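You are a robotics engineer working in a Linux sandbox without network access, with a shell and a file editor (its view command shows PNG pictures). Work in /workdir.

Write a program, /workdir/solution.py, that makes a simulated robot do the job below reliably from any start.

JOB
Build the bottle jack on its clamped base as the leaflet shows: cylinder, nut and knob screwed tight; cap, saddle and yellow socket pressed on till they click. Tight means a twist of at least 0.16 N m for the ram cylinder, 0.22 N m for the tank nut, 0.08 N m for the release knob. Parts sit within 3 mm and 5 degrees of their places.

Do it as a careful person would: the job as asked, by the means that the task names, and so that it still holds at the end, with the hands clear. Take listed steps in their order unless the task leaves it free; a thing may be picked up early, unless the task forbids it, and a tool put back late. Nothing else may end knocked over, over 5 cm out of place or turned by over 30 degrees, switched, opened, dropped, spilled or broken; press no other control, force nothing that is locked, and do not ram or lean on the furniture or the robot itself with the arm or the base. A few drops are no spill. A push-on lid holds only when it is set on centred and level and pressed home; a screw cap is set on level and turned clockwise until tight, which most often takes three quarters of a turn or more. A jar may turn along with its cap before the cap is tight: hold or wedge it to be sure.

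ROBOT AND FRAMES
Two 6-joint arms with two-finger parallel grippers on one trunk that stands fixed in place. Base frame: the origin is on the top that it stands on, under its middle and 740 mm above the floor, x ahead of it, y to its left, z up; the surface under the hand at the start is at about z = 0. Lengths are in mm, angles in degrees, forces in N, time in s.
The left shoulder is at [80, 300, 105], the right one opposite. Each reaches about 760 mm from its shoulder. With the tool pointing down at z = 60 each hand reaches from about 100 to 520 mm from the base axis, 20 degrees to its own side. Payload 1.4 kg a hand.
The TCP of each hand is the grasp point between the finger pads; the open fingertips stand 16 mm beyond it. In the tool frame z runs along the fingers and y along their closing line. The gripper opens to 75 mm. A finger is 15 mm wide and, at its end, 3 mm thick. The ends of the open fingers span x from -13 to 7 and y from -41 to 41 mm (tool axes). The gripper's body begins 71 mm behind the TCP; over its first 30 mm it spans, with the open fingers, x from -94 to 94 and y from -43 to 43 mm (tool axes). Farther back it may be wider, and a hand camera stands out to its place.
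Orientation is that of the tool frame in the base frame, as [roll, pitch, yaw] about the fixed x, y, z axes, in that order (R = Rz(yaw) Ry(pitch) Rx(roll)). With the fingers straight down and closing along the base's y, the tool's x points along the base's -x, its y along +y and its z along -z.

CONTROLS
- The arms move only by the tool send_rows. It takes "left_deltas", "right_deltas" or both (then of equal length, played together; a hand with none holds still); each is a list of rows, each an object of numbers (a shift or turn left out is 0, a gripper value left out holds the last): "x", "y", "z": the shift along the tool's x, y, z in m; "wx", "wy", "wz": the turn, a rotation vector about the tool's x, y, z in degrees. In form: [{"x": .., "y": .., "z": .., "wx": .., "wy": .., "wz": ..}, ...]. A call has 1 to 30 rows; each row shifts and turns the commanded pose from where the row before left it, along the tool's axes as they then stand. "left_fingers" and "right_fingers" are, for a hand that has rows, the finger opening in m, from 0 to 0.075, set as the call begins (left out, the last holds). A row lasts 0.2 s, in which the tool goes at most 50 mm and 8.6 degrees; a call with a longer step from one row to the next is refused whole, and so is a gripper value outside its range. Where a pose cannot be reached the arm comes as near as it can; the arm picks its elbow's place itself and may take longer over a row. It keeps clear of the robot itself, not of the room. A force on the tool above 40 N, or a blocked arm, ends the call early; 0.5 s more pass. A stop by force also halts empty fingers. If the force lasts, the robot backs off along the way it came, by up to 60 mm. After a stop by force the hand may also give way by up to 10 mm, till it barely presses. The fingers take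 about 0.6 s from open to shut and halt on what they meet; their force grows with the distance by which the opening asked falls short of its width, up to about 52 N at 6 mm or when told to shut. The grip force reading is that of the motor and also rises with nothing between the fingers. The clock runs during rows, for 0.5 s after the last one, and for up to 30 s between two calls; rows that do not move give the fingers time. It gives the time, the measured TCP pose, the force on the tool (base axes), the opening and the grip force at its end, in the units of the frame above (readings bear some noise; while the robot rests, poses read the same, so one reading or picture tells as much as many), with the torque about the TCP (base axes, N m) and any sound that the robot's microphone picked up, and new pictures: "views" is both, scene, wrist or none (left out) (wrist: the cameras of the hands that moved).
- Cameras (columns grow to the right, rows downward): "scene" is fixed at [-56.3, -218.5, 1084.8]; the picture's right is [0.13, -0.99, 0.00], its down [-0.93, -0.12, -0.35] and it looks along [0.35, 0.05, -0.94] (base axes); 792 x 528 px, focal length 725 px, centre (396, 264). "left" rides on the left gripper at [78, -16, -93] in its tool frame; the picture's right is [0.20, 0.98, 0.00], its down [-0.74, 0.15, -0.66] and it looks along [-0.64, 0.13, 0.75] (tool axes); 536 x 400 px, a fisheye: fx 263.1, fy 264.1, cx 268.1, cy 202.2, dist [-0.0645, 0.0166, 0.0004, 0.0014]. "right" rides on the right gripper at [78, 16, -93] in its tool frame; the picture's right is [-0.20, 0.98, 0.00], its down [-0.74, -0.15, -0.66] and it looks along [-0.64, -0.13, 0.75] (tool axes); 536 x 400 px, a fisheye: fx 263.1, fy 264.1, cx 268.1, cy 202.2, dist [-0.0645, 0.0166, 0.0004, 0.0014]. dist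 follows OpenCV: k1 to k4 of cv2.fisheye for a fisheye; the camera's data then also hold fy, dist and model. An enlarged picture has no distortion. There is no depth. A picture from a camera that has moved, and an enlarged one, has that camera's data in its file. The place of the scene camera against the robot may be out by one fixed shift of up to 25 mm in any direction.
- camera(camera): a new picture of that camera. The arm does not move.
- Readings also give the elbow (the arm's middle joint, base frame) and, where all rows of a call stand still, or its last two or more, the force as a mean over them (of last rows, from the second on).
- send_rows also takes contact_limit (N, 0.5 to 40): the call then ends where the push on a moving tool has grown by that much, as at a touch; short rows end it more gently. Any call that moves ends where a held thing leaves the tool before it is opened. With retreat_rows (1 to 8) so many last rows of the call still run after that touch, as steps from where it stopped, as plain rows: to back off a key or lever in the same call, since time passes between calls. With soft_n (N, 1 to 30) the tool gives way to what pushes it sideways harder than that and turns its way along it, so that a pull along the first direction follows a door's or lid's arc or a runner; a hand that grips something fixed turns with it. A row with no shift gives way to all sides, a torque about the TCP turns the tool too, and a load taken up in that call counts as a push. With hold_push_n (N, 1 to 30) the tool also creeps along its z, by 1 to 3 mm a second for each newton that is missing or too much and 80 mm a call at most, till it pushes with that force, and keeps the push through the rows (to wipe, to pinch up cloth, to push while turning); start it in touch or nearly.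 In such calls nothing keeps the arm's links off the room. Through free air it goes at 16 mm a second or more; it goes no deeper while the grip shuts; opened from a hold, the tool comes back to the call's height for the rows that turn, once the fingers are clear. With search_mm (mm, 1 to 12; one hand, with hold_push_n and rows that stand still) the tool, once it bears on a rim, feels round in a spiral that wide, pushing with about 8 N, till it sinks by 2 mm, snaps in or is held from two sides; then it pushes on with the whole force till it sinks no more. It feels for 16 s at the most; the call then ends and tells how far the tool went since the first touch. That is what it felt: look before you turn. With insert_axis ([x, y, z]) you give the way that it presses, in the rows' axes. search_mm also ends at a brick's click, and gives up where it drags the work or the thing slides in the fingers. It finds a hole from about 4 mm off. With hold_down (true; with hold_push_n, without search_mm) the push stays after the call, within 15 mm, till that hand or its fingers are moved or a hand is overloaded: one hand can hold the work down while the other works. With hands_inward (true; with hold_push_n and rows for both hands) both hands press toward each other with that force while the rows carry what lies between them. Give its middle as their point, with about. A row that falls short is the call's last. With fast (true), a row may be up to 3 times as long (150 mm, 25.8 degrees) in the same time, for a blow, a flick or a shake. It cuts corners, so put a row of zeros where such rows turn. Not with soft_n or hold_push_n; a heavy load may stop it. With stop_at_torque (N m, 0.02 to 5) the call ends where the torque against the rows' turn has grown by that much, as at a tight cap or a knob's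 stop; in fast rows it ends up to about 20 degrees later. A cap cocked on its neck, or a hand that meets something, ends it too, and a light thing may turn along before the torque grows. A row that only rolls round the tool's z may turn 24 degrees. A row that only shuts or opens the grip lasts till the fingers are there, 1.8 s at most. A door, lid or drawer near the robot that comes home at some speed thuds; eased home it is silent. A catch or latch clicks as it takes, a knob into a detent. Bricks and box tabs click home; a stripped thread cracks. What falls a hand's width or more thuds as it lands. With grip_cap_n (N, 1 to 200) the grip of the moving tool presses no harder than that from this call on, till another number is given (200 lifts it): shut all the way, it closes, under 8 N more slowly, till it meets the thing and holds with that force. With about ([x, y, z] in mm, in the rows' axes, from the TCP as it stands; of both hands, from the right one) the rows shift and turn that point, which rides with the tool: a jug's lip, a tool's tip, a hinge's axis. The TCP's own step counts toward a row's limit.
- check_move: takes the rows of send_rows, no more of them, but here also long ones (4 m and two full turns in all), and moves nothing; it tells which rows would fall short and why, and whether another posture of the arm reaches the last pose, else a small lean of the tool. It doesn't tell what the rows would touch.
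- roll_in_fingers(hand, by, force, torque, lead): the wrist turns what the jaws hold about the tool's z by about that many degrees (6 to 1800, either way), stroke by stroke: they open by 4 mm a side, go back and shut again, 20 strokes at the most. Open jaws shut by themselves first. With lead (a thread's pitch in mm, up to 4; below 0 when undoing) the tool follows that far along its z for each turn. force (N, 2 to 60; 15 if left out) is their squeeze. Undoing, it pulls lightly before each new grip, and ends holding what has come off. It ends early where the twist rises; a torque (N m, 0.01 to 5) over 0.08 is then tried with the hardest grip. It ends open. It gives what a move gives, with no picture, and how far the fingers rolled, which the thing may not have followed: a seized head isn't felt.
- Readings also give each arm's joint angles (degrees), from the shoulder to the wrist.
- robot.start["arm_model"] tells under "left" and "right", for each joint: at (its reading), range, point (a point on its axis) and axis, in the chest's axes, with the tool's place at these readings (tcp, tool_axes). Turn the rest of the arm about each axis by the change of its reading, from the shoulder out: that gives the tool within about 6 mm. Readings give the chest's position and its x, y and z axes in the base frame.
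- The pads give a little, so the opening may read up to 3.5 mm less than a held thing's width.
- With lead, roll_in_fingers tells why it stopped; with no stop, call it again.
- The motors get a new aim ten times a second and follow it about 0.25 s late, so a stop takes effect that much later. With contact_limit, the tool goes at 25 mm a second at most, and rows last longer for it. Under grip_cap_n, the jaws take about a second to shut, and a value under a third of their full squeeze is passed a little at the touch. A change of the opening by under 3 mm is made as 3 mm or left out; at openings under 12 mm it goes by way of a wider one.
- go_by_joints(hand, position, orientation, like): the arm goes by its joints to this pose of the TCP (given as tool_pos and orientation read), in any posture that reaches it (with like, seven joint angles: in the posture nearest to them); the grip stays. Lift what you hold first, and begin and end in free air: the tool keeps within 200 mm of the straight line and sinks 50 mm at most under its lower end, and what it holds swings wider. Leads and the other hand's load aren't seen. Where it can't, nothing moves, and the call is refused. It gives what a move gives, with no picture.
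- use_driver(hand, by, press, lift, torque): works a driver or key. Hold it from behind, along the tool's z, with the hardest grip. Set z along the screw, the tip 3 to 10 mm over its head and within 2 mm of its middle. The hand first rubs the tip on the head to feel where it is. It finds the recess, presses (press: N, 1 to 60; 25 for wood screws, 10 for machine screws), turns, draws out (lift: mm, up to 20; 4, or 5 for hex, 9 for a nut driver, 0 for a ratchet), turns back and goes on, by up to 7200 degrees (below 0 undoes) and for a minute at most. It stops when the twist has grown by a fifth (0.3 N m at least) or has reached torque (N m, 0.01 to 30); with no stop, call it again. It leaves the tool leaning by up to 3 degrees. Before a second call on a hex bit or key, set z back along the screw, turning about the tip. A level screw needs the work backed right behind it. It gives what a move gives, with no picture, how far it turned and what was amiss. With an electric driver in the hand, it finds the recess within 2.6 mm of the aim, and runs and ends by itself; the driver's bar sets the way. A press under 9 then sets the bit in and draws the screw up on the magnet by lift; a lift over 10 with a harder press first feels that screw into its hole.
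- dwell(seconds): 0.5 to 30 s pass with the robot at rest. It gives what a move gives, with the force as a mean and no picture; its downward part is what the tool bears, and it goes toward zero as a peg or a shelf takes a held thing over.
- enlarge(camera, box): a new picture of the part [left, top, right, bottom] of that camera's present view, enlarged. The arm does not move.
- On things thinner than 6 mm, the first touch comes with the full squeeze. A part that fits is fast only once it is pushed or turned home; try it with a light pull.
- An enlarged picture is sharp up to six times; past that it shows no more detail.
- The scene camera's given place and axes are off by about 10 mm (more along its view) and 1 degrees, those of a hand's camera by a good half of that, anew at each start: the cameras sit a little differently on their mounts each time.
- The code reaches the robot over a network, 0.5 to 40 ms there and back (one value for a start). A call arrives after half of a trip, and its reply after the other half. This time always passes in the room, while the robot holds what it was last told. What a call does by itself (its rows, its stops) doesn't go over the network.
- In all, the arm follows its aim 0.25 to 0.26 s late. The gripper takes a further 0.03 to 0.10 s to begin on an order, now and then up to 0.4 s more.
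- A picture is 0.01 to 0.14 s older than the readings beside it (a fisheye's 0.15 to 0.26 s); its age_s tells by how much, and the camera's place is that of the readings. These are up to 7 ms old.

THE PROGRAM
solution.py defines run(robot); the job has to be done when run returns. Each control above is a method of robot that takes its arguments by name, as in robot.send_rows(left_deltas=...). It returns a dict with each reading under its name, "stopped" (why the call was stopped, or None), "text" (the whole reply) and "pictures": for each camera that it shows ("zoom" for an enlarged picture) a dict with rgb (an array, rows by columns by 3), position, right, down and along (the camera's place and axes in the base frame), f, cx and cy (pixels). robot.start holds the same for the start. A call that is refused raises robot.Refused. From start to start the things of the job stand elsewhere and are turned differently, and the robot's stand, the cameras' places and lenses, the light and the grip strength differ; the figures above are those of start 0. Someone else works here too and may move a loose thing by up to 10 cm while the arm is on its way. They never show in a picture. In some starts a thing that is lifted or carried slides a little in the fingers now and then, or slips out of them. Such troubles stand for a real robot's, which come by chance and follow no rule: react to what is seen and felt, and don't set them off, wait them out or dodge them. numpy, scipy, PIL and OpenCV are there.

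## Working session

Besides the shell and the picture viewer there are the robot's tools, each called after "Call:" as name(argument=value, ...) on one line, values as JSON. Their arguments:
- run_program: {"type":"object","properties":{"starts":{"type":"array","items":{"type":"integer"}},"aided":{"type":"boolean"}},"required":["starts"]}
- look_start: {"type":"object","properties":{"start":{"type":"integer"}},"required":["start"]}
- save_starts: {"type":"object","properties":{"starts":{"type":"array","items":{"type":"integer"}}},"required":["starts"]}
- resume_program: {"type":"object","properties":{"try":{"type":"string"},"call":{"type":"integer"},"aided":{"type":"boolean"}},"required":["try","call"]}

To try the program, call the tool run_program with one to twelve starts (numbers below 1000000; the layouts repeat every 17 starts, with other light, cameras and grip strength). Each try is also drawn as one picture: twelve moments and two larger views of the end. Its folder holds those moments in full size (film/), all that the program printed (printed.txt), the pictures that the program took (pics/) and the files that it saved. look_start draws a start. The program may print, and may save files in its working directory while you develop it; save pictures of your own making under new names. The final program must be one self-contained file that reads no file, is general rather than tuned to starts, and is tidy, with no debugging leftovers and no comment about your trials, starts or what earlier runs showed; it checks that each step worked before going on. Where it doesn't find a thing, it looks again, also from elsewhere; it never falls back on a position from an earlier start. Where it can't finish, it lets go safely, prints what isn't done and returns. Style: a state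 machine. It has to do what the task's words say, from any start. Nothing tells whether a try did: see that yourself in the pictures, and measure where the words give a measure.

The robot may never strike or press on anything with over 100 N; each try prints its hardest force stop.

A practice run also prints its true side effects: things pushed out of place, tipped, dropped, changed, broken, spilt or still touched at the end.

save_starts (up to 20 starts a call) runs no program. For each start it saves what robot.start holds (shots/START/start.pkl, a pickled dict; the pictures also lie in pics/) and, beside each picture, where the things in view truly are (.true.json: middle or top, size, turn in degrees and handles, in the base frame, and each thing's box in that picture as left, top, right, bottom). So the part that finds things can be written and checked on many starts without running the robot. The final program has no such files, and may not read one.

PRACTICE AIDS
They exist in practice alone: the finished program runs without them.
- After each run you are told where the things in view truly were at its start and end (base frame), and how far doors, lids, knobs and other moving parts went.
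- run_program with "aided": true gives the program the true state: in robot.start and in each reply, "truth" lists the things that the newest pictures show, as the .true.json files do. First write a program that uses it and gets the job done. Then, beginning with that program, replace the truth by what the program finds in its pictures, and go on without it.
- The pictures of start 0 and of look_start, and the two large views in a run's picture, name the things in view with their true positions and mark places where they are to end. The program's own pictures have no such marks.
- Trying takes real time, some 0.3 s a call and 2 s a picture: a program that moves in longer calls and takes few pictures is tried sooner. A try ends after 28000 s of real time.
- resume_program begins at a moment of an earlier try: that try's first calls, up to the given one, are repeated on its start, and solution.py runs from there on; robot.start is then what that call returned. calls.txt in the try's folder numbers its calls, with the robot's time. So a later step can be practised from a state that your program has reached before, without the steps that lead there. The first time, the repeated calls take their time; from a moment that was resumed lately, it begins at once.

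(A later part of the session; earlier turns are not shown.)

```bash
cd /workdir && cat src/0_doc.py src/a_geom.py src/d_kin.py src/e_models.py src/g_arm.py
```

```text
"""Builds the bottle jack on its clamped base, in the leaflet's order.

The robot finds the base, calibrates its arms and cameras against it, and finds
the parts by fitting their shapes to enlarged pictures. Each part is then taken,
carried to its seat, screwed tight or pressed till it clicks, and checked by eye.
`Job`, at the end of this file, is the state machine that leads through the steps.
"""
import collections
import contextlib
import dataclasses
import functools
import itertools
import math
import re

import cv2
import numpy as np
from scipy.spatial import ConvexHull
from scipy.spatial.distance import cdist
from scipy.spatial.transform import Rotation

EX, EY, EZ = np.eye(3)
HANDS = ("left", "right")


# ---------------------------------------------------------------------------
# Poses (4 x 4 matrices, mm) and twists (shift in mm, then turn in degrees)
# ---------------------------------------------------------------------------

def unit(v):
    v = np.asarray(v, float)
    return v / np.maximum(np.linalg.norm(v, axis=-1, keepdims=True), 1e-12)


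def norm(v):
    return float(np.linalg.norm(v))


def rot(vector_deg):
    return cv2.Rodrigues(np.radians(np.asarray(vector_deg, float)))[0]


def rotvec(R):
    return Rotation.from_matrix(R[:3, :3]).as_rotvec(degrees=True)


def pose(p=(0, 0, 0), R=None):
    T = np.eye(4)
    T[:3, 3] = p
    if R is not None:
        T[:3, :3] = R
    return T


def spin(degrees):
    return pose(R=rot(EZ * degrees))


def inv(T):
    return pose(-T[:3, :3].T @ T[:3, 3], T[:3, :3].T)


def apply(T, X):
    return np.asarray(X, float) @ T[:3, :3].T + T[:3, 3]


def shifted(T, d):
    return pose(T[:3, 3] + d, T[:3, :3])


def twisted(T, twist):
    """T shifted, and turned about its own origin, along the parent's axes."""
    return pose(T[:3, 3] + twist[:3], rot(twist[3:]) @ T[:3, :3])


def twist_between(A, B):
    return np.r_[B[:3, 3] - A[:3, 3], rotvec(B[:3, :3] @ A[:3, :3].T)]


def angle_between(a, b):
    return math.degrees(math.acos(float(np.clip(unit(a) @ unit(b), -1, 1))))


def tilt_of(T):
    return angle_between(T[:3, 2], EZ)


def swing(a, b):
    """The shortest turn that takes direction a to direction b."""
    axis = np.cross(a, b)
    if norm(axis) < 1e-9:
        axis = np.cross(a, EX if abs(a[0]) < 0.9 else EY)
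    return rot(unit(axis) * angle_between(a, b))


def heading(v):
    return math.degrees(math.atan2(v[1], v[0]))


def wrap(degrees):
    return (degrees + 180.0) % 360.0 - 180.0


def skew(v):
    return np.array([[0, -v[2], v[1]], [v[2], 0, -v[0]], [-v[1], v[0], 0.0]])


# ---------------------------------------------------------------------------
# Arm kinematics. Joint angles are zero with the upper arm upright, the forearm
# ahead and the fingers down; both arms turn about the same axes.
# ---------------------------------------------------------------------------

ARM_FOOT = {"left": np.array([60.0, 300.0, 0.0]), "right": np.array([60.0, -300.0, 0.0])}
JOINT_POINTS = np.array([(0, 0, 64.1), (20, 0, 105), (20, 0, 369), (265, 0, 429), (265, 0, 355), (265, 0, 319.75)])
JOINT_AXES = np.array([EZ, EY, EY, EY, EX, EZ])
TOOL_AT_ZERO = pose((221, 0, 188.75), np.diag([-1.0, 1.0, -1.0]))
WRIST_IN_TOOL = np.array([-44.0, 0.0, -166.25])
JOINT_LOW = np.array([-148.0, -88.0, -88.0, -178.0, -88.0, -118.0])
JOINT_HIGH = np.array([148.0, 118.0, 85.0, -2.0, 88.0, 118.0])
JOINT_STIFFNESS = np.radians([80.0, 80.0, 80.0, 10.0, 10.0, 10.0])
GRAVITY = 9.81
FRICTION = 4.5     # N that the joints' friction may add to the vertical force


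def chain(hand, q):
    """Joint points, joint axes and the tool pose at these joint angles."""
    T, points, axes = pose(ARM_FOOT[hand]), [], []
    for point, axis, angle in zip(JOINT_POINTS, JOINT_AXES, q):
        points.append(apply(T, point))
        axes.append(T[:3, :3] @ axis)
        R = rot(axis * angle)
        T = T @ pose(point - R @ point, R)
    return np.array(points), np.array(axes), T @ TOOL_AT_ZERO


def forward(hand, q):
    """The tool pose at these joint angles; q may be a stack."""
    q, T = np.radians(q), pose(ARM_FOOT[hand])
    for k, (point, axis) in enumerate(zip(JOINT_POINTS, JOINT_AXES)):
        angle, K = q[..., k, None, None], np.zeros((4, 4))
        K[:3, :3], K[:3, 3] = skew(axis), -skew(axis) @ point
        T = T @ (np.eye(4) + np.sin(angle) * K + (1 - np.cos(angle)) * (K @ K))
    return T @ TOOL_AT_ZERO


def joints_for(hand, T):
    """Joint angles for one tool pose or a stack of them; NaN where the arm is too short."""
    R = T[..., :3, :3]
    w = T[..., :3, 3] + R @ WRIST_IN_TOOL - ARM_FOOT[hand]
    yaw = np.arctan2(w[..., 1], w[..., 0])
    c, s = np.cos(yaw)[..., None], np.sin(yaw)[..., None]
    M = R * [-1, 1, -1]
    ahead, aside = c * M[..., 0, :] + s * M[..., 1, :], c * M[..., 1, :] - s * M[..., 0, :]
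    pitch = np.arctan2(ahead[..., 2], M[..., 2, 2])
    r = np.hypot(w[..., 0], w[..., 1]) + 74 * np.sin(pitch) - 20
    z = w[..., 2] + 74 * np.cos(pitch) - 105
    upper, fore, span = 264.0, math.hypot(245, 60), np.hypot(r, z)
    with np.errstate(invalid="ignore"):
        bend = np.arccos((span ** 2 - upper ** 2 - fore ** 2) / (2 * upper * fore))
    shoulder = np.arctan2(r, z) - np.arctan2(fore * np.sin(bend), upper + fore * np.cos(bend))
    elbow = bend - math.atan2(245, 60)
    return np.degrees(np.stack([yaw, shoulder, elbow, pitch - shoulder - elbow,
                                -np.arcsin(np.clip(aside[..., 2], -1, 1)),
                                np.arctan2(aside[..., 0], aside[..., 1])], -1))


def joint_margin(q):
    """Degrees left to the nearest joint limit or to the stretched elbow; below zero if out of reach."""
    margin = np.minimum(np.minimum(q - JOINT_LOW, JOINT_HIGH - q).min(-1), q[..., 2] + 58)
    return np.nan_to_num(margin, nan=-90.0)


def joint_leads(hand, q, force):
    """Degrees by which the aim must lead each soft joint for the tool to exert a force."""
    points, axes, tool = chain(hand, q)
    return np.cross(axes, tool[:3, 3] - points) @ force / 1000 / JOINT_STIFFNESS


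def reading_pose(reply, hand):
    R = Rotation.from_euler("xyz", reply[hand + "_orientation"], degrees=True).as_matrix()
    return pose(reply[hand + "_tool_pos"], R)


def rows_along(poses):
    """Rows for send_rows that lead from the first of these poses through the others."""
    rows = []
    for A, B in zip(poses, poses[1:]):
        step = inv(A) @ B
        values = np.r_[step[:3, 3] / 1000, rotvec(step)]
        rows.append({k: round(float(v), 6) for k, v in zip(("x", "y", "z", "wx", "wy", "wz"), values)})
    return rows


# ---------------------------------------------------------------------------
# The things of the job. A part's origin is the middle of its foot, z is its
# axis. The jack's origin is on the table under the ram, x toward the pump.
# ---------------------------------------------------------------------------

Z_TO_X = np.array([[0, 0, 1.0], [1, 0, 0], [0, 1, 0]])
Z_TO_Y = rot(EX * -90)


def jack_shape():
    arc = 5.73 * np.array([(math.cos(a), math.sin(a)) for a in np.linspace(0, math.pi, 7)])
    solids = [
        prism(rounded(-41.6, 113.6, -57.6, 49.6, 13.5), 2.3, 16.6, smooth=True),
        Hull(prism(rounded(-40, 112, -56, 48, 12), 10, 18).corners),
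        Round(18.2, 26.6, 24.25, bore=16.43),
        Round(18.2, 33.75, 9.8, bore=4.12, at=(50, -40)),
        Round(18.2, 23.9, 10, at=(50, 34)),
        Round(23.9, 30.65, 5.71, at=(50, 34)),
        Round(30.65, 32, 5.71, 4.34, at=(50, 34)),
        Round(18.2, 59.7, 10.94, bore=6.06, at=(92, -2)),
        prism(np.vstack([arc + (0, 78.35), (0, 23.8) - arc]), -2.8, 2.8, smooth=True, frame=pose((92, 28, 0), Z_TO_X)),
    ]
    for x, heel in ((-52, -67), (124, 139)):
        solids += [prism(hexagon(12.93, (x, -34), 30), 25.25, 30.4), box(x - 19.3, x + 19.3, -43.3, -24.6, 18.2, 25),
                   Hull(box(heel - 4, heel + 4, -43, -25, 0, 18).corners)]
    return Shape(*solids)


@functools.lru_cache(maxsize=32)
def hand_shape(opening):
    """The fingers and the gripper's body in the tool frame."""
    solids = [Hull(box(-94, 5, -43, 43, -83, -60).corners), Hull(box(-73, -15, -29, 29, -200, -83).corners)]
    knee = [(6, 0.57, -11.75), (-30.4, 0.59, -11.75), (6, 7.7, -11.75), (-30.4, 7.7, -11.75)]
    tip = [(5.7, 0, 16), (-5.8, 0, 16), (5.7, 2.9, 16), (-5.8, 2.9, 16)]
    root = [(6.2, 0, -40), (-64, 0, -40), (6.2, 19.26, -40), (-64, 19.26, -40)]
    heel = [(x, y, z) for x in (6, -93) for y in (0, 24) for z in (-50, -65)]
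    for side in (1, -1):
        for corners, lines in ((knee + tip, [(1, 5), (2, 6), (3, 7), (4, 5), (4, 6), (6, 7)]),
                               (knee + root, [(2, 6)]), (root + heel, [])):
            solids.append(Hull((np.array(corners) + (0, opening / 2, 0)) * (1, side, 1), lines))
    return Shape(*solids)


def mouth(r, z, at):
    """The rim of a hole in a top face."""
    return Round(z - 0.01, z, r, at=at)


SHAPES = {
    "jack": jack_shape(),
    "knob": Shape(Round(0.5, 11.5, 3.97), Round(11.5, 14.55, 7.05), Round(14.55, 22.25, 4.5),
                  Round(22.25, 32, 11.85), Round(32, 33, 11.85, 11.05), plain=3),
    "cap": Shape(Round(0, 7.8, 9, bore=6), Round(7.8, 13.46, 9), Round(13.46, 15, 9, 7.5)),
    "seal": Shape(Round(0.2, 3.25, 29, bore=24.9)),
    "cylinder": Shape(Round(0, 7.6, 16, bore=12.47), Round(7.6, 102.2, 16, bore=12.47),
                      Round(102.2, 111.2, 16, bore=12.47), Round(111.2, 112, 16, 15.5, bore=12.47)),
    "ram": Shape(Round(0, 1.2, 10.9, 12), Round(1.2, 132.8, 12), Round(132.8, 134, 12, 10.9),
                 Round(134, 140.8, 6.95), Round(140.8, 142, 6.95, 5.75), glossy=True),
    "tank": Shape(Round(0.15, 99.85, 28, bore=24.92)),
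    "nut": Shape(Round(0.3, 9.6, 28, bore=16.4), prism(hexagon(43.5), 9.6, 22.7, bore=12.87)),
    "saddle": Shape(Round(0, 7.85, 15, bore=7.3), Round(7.85, 15, 15)),
    "plunger": Shape(Round(0, 1.5, 4.5, 5.95), Round(1.5, 58.5, 5.95), Round(58.5, 60, 5.95, 4.5), glossy=True),
    "socket": Shape(Round(-32, 32, 9.55, bore=7.5, frame=pose((0, 0, 22.3), Z_TO_Y)), box(-9.1, -6.4, -14, 31.9, 0, 9.9),
                    box(6.4, 9.1, -14, 31.9, 0, 9.9), box(-9.1, 9.1, -14, 31.9, 9.9, 13.1)),
    "rack": Shape(box(-32, 32, -93, 93, 0, 26), mouth(7, 26, (0, -65)), mouth(13, 26, (0, -7)), mouth(16.8, 26, (0, 59))),
    "rest": Shape(box(-40, 40, -36, 36, 0, 4), box(-40, 40, -16, -8, 4, 12), box(-40, 40, 8, 16, 4, 12)),
    "stand": Shape(box(-45, 45, -32, 32, 0, 6), box(-45, -5, -32, 32, 6, 22), box(14, 38, -32, 32, 6, 12),
                   mouth(4.4, 22, (-25, 0))),
    "leaflet": Shape(Hull([(-210, -94, 6), (210, -94, 6), (210, 56, 264), (-210, 56, 264), (-210, 100, 0), (210, 100, 0),
                           (-210, -94, 0), (210, -94, 0)], [(0, 1), (1, 2), (2, 3), (3, 0)])),
}
COLOURS = {"jack": "red", "leaflet": "any", "rack": "tan", "rest": "pale", "stand": "tan", "ram": "steel",
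           "plunger": "steel", "seal": "white", "tank": "red", "socket": "yellow", "nut": "black",
           "cylinder": "steel", "saddle": "black", "cap": "black", "knob": "tan"}
TILTS = {"knob": (68, 180), "cap": (90, 180), "cylinder": (90,), "ram": (90,), "tank": (90,), "nut": (180,),
         "saddle": (90, 180), "plunger": (90,), "socket": (90, -90)}
EITHER_WAY = ("seal", "tank", "plunger")
HOLDERS = {"ram": ("rack", (0, -7, 6)), "plunger": ("rack", (0, -65, 6)), "seal": ("rest", (0, 0, 12))}


def laid(name, tilt, turn):
    """A thing's pose on the table, with its middle over the origin."""
    shape, R = SHAPES[name], rot(EZ * turn) @ rot(EY * tilt)
    low = (shape.rows[shape.rows[:, 6] == 0, :3] @ R[2]).min() if tilt else 0.0
    return pose(-R @ shape.middle * (1, 1, 0) - low * EZ, R)


@functools.lru_cache(maxsize=None)
def rest_poses(name):
    """The ways in which a thing can stand or lie on the table; the upright ones first."""
    alike = {"jack": 360, "stand": 360, "socket": 360, "rack": 360, "rest": 180, "nut": 60}.get(name, 1)
    return [laid(name, tilt, turn) for tilt in (0, *TILTS.get(name, ()))
            for turn in range(0, 360 if tilt % 180 else alike, 12)]


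# ---------------------------------------------------------------------------
# Room to move
# ---------------------------------------------------------------------------

class Setback(Exception):
    """A step did not work out; the state machine looks again and goes on."""


def hand_spheres(opening):
    """Spheres (x, y, z, r in the tool frame) that fill the fingers, the body and the camera."""
    finger = np.array([
        (4, 1.5, 14.3, 1.8), (-4, 1.5, 14.3, 1.8), (3.5, 2, 8, 2.4), (-3, 2, 8, 2.4), (-9.5, 2, 8, 2.4),
        (3, 2.8, 0, 3.1), (-6, 2.8, 0, 3.1), (-15.5, 2.8, 0, 3.1), (2, 3.8, -10, 4.1), (-11, 3.8, -10, 4.1),
        (-23.5, 3.8, -10, 4.1), (0, 6, -22, 6.3), (-17, 6, -22, 6.3), (-34, 6, -22, 6.3),
        (-2, 9, -36, 9.3), (-24, 9, -36, 9.3), (-47, 9, -36, 9.3),
        (-5, 12, -53, 14), (-30, 12, -53, 14), (-56, 12, -53, 14), (-81, 12, -56, 14)])
    finger = finger + (0, opening / 2, 0, 0)
    body = [(x, y, -73, 14) for x in (-8, -32, -56, -80) for y in (-31, -10, 10, 31)]
    rest = [(-44, 0, -105, 31), (-82, 0, -93, 20), (-44, 0, -140, 31), (-44, 0, -172, 36),
            (85, 16, -104, 21), (85, -16, -104, 21), (45, 0, -110, 16), (10, 0, -114, 14)]
    return np.vstack([finger, finger * (1, -1, 1, 1), body, rest])


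def part_spheres(name, T):
    """Points spread over a part's surface, as spheres."""
    rows = SHAPES[name].rows
    rims, axes = rows[rows[:, 6] == 0], rows[rows[:, 6] > 0]
    rims = rims[::len(rims) // 60 + 1]
    depth = np.minimum(axes[:, :3] - SHAPES[name].low, SHAPES[name].high - axes[:, :3]).min(1)
    axes = axes[depth > axes[:, 6] - 0.1][::4]
    return np.c_[apply(T, np.vstack([rims, axes])[:, :3]), np.r_[rims[:, 6], axes[:, 6]]]


def link_spheres(hand, q):
    """Spheres that fill an arm's links, from its foot to its wrist; q may be a stack."""
    q = np.radians(np.atleast_2d(q))
    out = np.stack([np.cos(q[:, 0]), np.sin(q[:, 0]), 0 * q[:, 0]], 1)

    def offset(angle, ahead, up):
        c, s = np.cos(angle)[:, None], np.sin(angle)[:, None]
        return out * (ahead * c + up * s) + EZ * (up * c - ahead * s)

    shoulder = ARM_FOOT[hand] + offset(0 * q[:, 0], 20, 105)
    elbow = shoulder + offset(q[:, 1], 0, 264)
    knuckle, wrist = (elbow + offset(q[:, 1] + q[:, 2], ahead, 60) for ahead in (40, 245))
    pitch = q[:, 1:4].sum(1)
    spheres = [(ARM_FOOT[hand] + 35 * EZ + 0 * out, 42), (shoulder - 12 * out - 12 * EZ, 50)]
    spheres += [(shoulder + (elbow - shoulder) * t, 34) for t in (0.15, 0.32, 0.5, 0.68, 0.85)] + [(elbow, 48)]
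    spheres += [(knuckle + (wrist - knuckle) * t, 38) for t in (0, 0.25, 0.5, 0.75, 1)]
    spheres += [(wrist + offset(pitch, 45, -35), 36), (wrist + offset(pitch, 70, -74), 38)]
    return np.stack([np.c_[centre, np.full(len(q), r)] for centre, r in spheres], 1)


MAST = np.array([(0, 0, 20, 52)] + [(-0.4 * z, 0, 70 + z, 30) for z in range(0, 500, 35)]
                + [(-190, 0, z, 35) for z in range(560, 760, 50)] + [(-130, y, 740, 70) for y in (-45, 45)])
PARKED = {"left": np.array([55.0, -25, -10, -8, 0, 0]), "right": np.array([-55.0, -25, -10, -8, 0, 0])}
WAYS_OUT = unit([(0, 0, -1), (-0.8, 0, -1), (1, 0, -0.25)])


def sphere_gaps(centres, radii, others):
    flat = centres.reshape(-1, 3)
    return (cdist(flat, others[:, :3]) - others[:, 3]).min(1).reshape(centres.shape[:-1]) - radii


def glide(A, B, step, turn=6.0):
    """Poses on the straight way from A to B, at most `step` mm and `turn` degrees apart."""
    way = twist_between(A, B)
    n = max(1, math.ceil(norm(way[:3]) / step), math.ceil(norm(way[3:]) / turn))
    return [twisted(A, way * (k + 1) / n) for k in range(n)]


def explore(q0, q1, is_clear, chance):
    """Grow random paths from both ends till two of them can be joined; None if they never can."""
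    trees = [[q0]], [[q1]]
    for k in range(500):
        near, far = trees[k % 2], trees[1 - k % 2]
        path = min((near[i] for i in chance.integers(len(near), size=2)), key=len)
        via = path[-1] + chance.normal((0, -0.4, -0.5, 0, 0, 0), (1, 0.8, 0.8, 1, 1.2, 1.6)) * 30 ** chance.uniform(0.2, 1)
        if joint_margin(via) > 2 and is_clear(path[-1], via):
            near.append(path + [via])
            for other in (far[-1], min(far, key=lambda other: norm(other[-1] - via))):
                if is_clear(via, other[-1]):
                    return (near[-1] + other[::-1])[::-1 if k % 2 else 1]
    return None


class Arm:
    """One arm: its readings, its true pose, and its moves."""

    def __init__(self, cell, hand):
        self.cell, self.hand = cell, hand
        self.play, self.load, self.berth = 0.0, 0.0, 20.0
        self.held, self.grip, self.width = None, None, 0.0
        self.aim, self.q = self.reading(), joints_for(hand, self.reading())

    def value(self, key):
        return self.cell.reply[f"{self.hand}_{key}"]

    def reading(self):
        return reading_pose(self.cell.reply, self.hand)

    def note_reply(self):
        q = joints_for(self.hand, self.reading())
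        self.play = float(np.clip(self.play - (q[0] - self.q[0]), -FIRST_JOINT_PLAY, FIRST_JOINT_PLAY))
        self.q = q

    def stance(self):
        return Stance(self.hand, self.q, self.play, self.load)

    def tool(self):
        return self.cell.rig.tool(self.stance())

    def joints(self, T):
        return self.cell.rig.joints(self.hand, T)

    def margin(self, T):
        return joint_margin(self.joints(T))

    def other(self):
        return self.cell.arms[HANDS[1 - HANDS.index(self.hand)]]

    def spheres(self):
        spheres = hand_spheres(self.value("gripper_width"))
        return spheres if self.held is None else np.vstack([spheres, part_spheres(self.held, self.grip)])

    def clearance(self, T, spheres, ignore=(), parked=False):
        """For each tool pose, the least gap of the arm and these tool spheres to all that is around.

        The other arm counts as it stands, or as it will stand once it is parked.
        """
        q = self.joints(T)
        links = link_spheres(self.hand, np.nan_to_num(q))
        centres = spheres[:, :3] @ T[:, :3, :3].transpose(0, 2, 1) + T[:, None, :3, 3]
        own = np.linalg.norm(centres[:, :, None] - links[:, None, :7, :3], axis=3) - links[:, None, :7, 3]
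        least = (own.min(2) - spheres[:, 3]).min(1) - self.berth
        if self.cell.unknown_height():
            least = np.minimum(least, (centres[..., 2] - spheres[:, 3]).min(1) + 10 - self.cell.unknown_height())
        centres = np.concatenate([centres, links[:, 4:, :3]], 1)
        radii = np.r_[spheres[:, 3], links[0, 4:, 3]]
        other = self.other()
        others = link_spheres(other.hand, PARKED[other.hand])[0] if parked else other.body()
        gaps = sphere_gaps(centres, radii + self.berth - 3, np.vstack([MAST, others]))
        radii = radii + np.clip((radii - 6) * 0.35, 0, 8)
        gaps = np.minimum(gaps, (centres[..., 2] - radii) * np.where(radii > 5, 1, 4))
        for name, (shape, place, spare) in self.cell.obstacles().items():
            if name not in ignore:
                gaps = np.minimum(gaps, shape.distance(apply(inv(place), centres), radii + 30) - radii - spare)
        return np.minimum(least, gaps.min(1))

    def room(self):
        return self.clearance(self.tool()[None], self.spheres())[0]

    def body(self):
        spheres = self.spheres()
        spheres = spheres[spheres[:, 3] > 3]
        return np.vstack([link_spheres(self.hand, self.q)[0], np.c_[apply(self.tool(), spheres[:, :3]), spheres[:, 3] + 8]])

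    # -- moves ---------------------------------------------------------------

    def send(self, aims=(), rest=2, fingers=None, **options):
        """Lead the arm's aim through these poses."""
        if fingers is not None:
            options[self.hand + "_fingers"] = float(np.clip(fingers, 0, 75)) / 1000
        aims = [self.aim, *aims]
        margins = joint_margin(joints_for(self.hand, np.array(aims)))
        if margins.min() < min(-2, margins[0] - 0.5):
            raise Setback("a pose is out of reach")
        aims[1:] = [T for A, B in zip(aims, aims[1:]) for T in glide(A, B, 48, 8.4)]
        rows, self.aim = rows_along(aims) + [{}] * rest, aims[-1]
        for k in range(0, len(rows), 30):
            reply = self.cell.call("send_rows", **{self.hand + "_deltas": rows[k:k + 30]}, **options)
            stopped = reply["stopped"] or "".join(re.findall(r"out of reach.*", reply["text"]))
            if stopped:
                self.aim = self.reading()
                self.berth = min(self.berth + 10 * ("robot's body" in stopped), 50)
                raise Setback(stopped)

    def reading_for(self, T):
        return self.cell.rig.reading_for(self.hand, T, self.play, self.load)

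    def aim_for(self, T, press=0.0):
        """The aim that keeps the tool at a true pose while it bears its load and presses down with this force."""
        q = joints_for(self.hand, self.reading_for(T))
        if not np.isfinite(q).all():
            raise Setback("a pose is out of reach")
        return forward(self.hand, q + joint_leads(self.hand, q, (GRAVITY * self.load - press) * EZ))

    def lead(self):
        """How far the aim lies beyond where the soft joints have got to."""
        return twist_between(self.reading(), self.aim)

    def forget_lag(self, share):
        """Draw the aim on record toward what the readings imply, since the robot shifts its own aim when it grips."""
        press = self.push() - np.clip(self.push(), -FRICTION, FRICTION)
        self.aim = twisted(self.aim, share * twist_between(self.aim, self.aim_for(self.tool(), press)))

    def line(self, goal, step=20.0, lead=1.0, **options):
        """Go straight to a true tool pose, by at most `step` mm a row, keeping this share of the lag."""
        lag = twist_between(self.aim_for(self.tool()), self.aim)
        self.send(glide(self.aim, twisted(self.aim_for(goal), lag * lead), step), **options)

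    def press(self, T, force, **options):
        """Press down with a force on what holds the tool at this true pose."""
        self.send(glide(self.aim, self.aim_for(T, force), 6), **options)

    def relax(self):
        """Stop pressing on whatever the tool touches."""
        self.press(self.tool(), 0)

    def nudge(self, goal, point, **options):
        """Move so that a point riding with the tool gets to where the goal puts it; small turns are let be."""
        tool = self.tool()
        turn = twist_between(tool, goal)[3:]
        R = rot(turn * (norm(turn) > 0.7)) @ tool[:3, :3]
        self.line(pose(apply(goal, point) - R @ point, R), 6, **options)

    def settle(self, goal, tolerance=0.9, tries=6):
        """Work the joints' friction out of the tool's place, unless the tool comes down on something."""
        for _ in range(tries):
            if norm((goal - self.tool())[:3, 3] * (1, 1, 0.7)) < tolerance:
                break
            self.nudge(goal, np.zeros(3))
            if self.push() > FRICTION + 2:
                self.relax()
                break

    def push(self):
        """The force with which the tool presses down."""
        force = self.cell.reply.get(self.hand + "_mean force") or self.value("ft_force")
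        return force[2] + GRAVITY * self.load

    def twist(self, readings=1):
        """The torque with which the tool turns clockwise, seen from above."""
        values = [self.value("wrist_torque")[2]]
        values += [self.cell.call("dwell", seconds=0.5)[self.hand + "_wrist_torque"][2] for _ in range(readings - 1)]
        return float(np.mean(values))

    def jaws(self, opening, squeeze=200):
        self.send(rest=3, fingers=opening, grip_cap_n=squeeze)
        return self.value("gripper_width")

    def grips(self, name):
        """Whether the fingers stand as far apart as this part is wide at its grip."""
        return -5 < self.value("gripper_width") - self.width < 2 + 5 * (name == "nut")

    def way_is_clear(self, q0, q1, spheres, ends, wanted):
        """Whether the joint-space line keeps the wanted gap, which may taper to that at the route's ends."""
        n = int(np.abs((q1 - q0) * (1, 1, 1, 0.6, 0.5, 0.3)).max() / 2) + 2
        rig = self.cell.rig
        qs = np.linspace(*(rig.true_joints(Stance(self.hand, q, self.play, self.load)) for q in (q0, q1)), n)
        T = rig.foot(self.hand) @ forward(self.hand, qs)
        needed = np.min([gap - 1.5 + wanted / 230 * np.linalg.norm(T[:, :3, 3] - at, axis=1) for at, gap in ends], 0)
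        return bool((self.clearance(T, spheres) > np.minimum(needed, wanted)).all())

    def route(self, goal):
        """Joint waypoints from here to a true tool pose, or None."""
        q0, q1, spheres = self.q, joints_for(self.hand, self.reading_for(goal)), self.spheres()
        if joint_margin(q1) < -0.5:
            return None
        T = np.array([self.tool(), goal])
        ends = list(zip(T[:, :3, 3], self.clearance(T, spheres)))

        def folded(q, by):
            back = np.clip(q[1] + 10, -0.4 * by, 0.6 * by)
            return np.clip(q - (0, back, by - back, 0, 0, 0), np.maximum(JOINT_LOW, (-999, -999, -56, -999, -999, -999)), JOINT_HIGH)

        lifts = sorted(((a, b) for a in (0, 10, 22, 36, 52) for b in (0, 10, 22, 36, 52)), key=sum)
        options = [[folded(q0, a)] * (a > 0) + [folded(q1, b)] * (b > 0) for a, b in lifts]
        high = [np.r_[q[0], -12, -22, -8, 0, q[5] / 2] for q in (q0, q1)]
        options += [[folded(q0, a)] + high + [folded(q1, b)] for a in (0, 15, 35) for b in (0, 15, 35)]
        known = {}
        for wanted in (28, 12):
            for vias in options:
                path = [q0] + vias + [q1]
                for a, b in zip(path, path[1:]):
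                    key = wanted, a.tobytes(), b.tobytes()
                    if key not in known:
                        known[key] = self.way_is_clear(a, b, spheres, ends, wanted)
                    if not known[key]:
                        break
                else:
                    return path
        return explore(q0, q1, lambda a, b: self.way_is_clear(a, b, spheres, ends, 12), self.cell.chance)

    def travel(self, goal):
        """Go to a true tool pose by a way that is clear of everything known."""
        if self.room() < 0:
            self.withdraw()
        path = self.route(goal)
        if path is None:
            raise Setback("no clear way for the arm")
        self.follow(path)

    def follow(self, path):
        """Move through joint waypoints, easing off at each."""
        stops, weight = [], GRAVITY * self.load * EZ
        for a, b in zip(path, path[1:]):
            fine = np.linspace(a, b, int(np.abs(b - a).max() * 3) + 2)
            poses = forward(self.hand, fine)
            shifts = np.linalg.norm(np.diff(poses[:, :3, 3], axis=0), axis=1)
            turns = np.degrees(np.linalg.norm(np.diff(poses[:, :3, :3], axis=0), axis=(1, 2)) / math.sqrt(2))
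            effort = np.r_[0, np.cumsum(np.maximum(shifts / 40, turns / 7.4))]
            marks = np.linspace(0.4, effort[-1] - 0.3, math.ceil(effort[-1]) + 1) if effort[-1] > 1 else [effort[-1] / 2]
            stops += [*fine[np.searchsorted(effort, marks)], b]
        self.send([forward(self.hand, q + joint_leads(self.hand, q, weight)) for q in stops])
        self.forget_lag(0.3)

    def withdraw(self):
        """Draw the hand back from whatever it is close to, by the straight way that leaves most room."""
        tool, spheres, options = self.tool(), self.spheres(), []
        inward = unit((ARM_FOOT[self.hand] - tool[:3, 3]) * (1, 1, 0))
        for way in [tool[:3, :3] @ way for way in WAYS_OUT] + [EZ, unit(EZ + inward), unit(EZ - inward)]:
            poses = np.array([shifted(tool, way * reach) for reach in range(0, 130, 5)])
            margins = self.margin(poses)
            poses = poses[np.minimum.accumulate(margins) >= min(1, margins[0])]
            gaps = self.clearance(poses, spheres)
            merits = np.minimum(gaps, 18) + 8 * np.minimum(np.minimum.accumulate(gaps), 3) - 0.1 * np.arange(len(poses))
            options.append((merits.max() + 4 * max(way[2], -way @ tool[:3, 2]), poses[merits.argmax()]))
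        self.line(max(options, key=lambda option: option[0])[1], step=8, lead=0.5)

    def rise(self, height):
        """Lift the tool straight up to a height, leaning it outward where the wrist needs that."""
        poses = [self.reading()]
        while poses[-1][2, 3] < height:
            T = shifted(poses[-1], 12 * EZ)
            axis = np.cross(unit((T[:3, 3] - ARM_FOOT[self.hand]) * (1, 1, 0)), EZ)
            leaned = [twisted(T, np.r_[0, 0, 0, axis * lean]) for lean in range(9)]
            poses.append(next((T for T in leaned if joint_margin(joints_for(self.hand, T)) > 2), leaned[4]))
        self.send(poses[1:], 0)

    def park(self):
        """Fold the arm up on its own side, out of the other's way."""
        if np.abs(self.q - PARKED[self.hand]).max() > 8:
            self.travel(self.cell.rig.tool(Stance(self.hand, PARKED[self.hand])))
```

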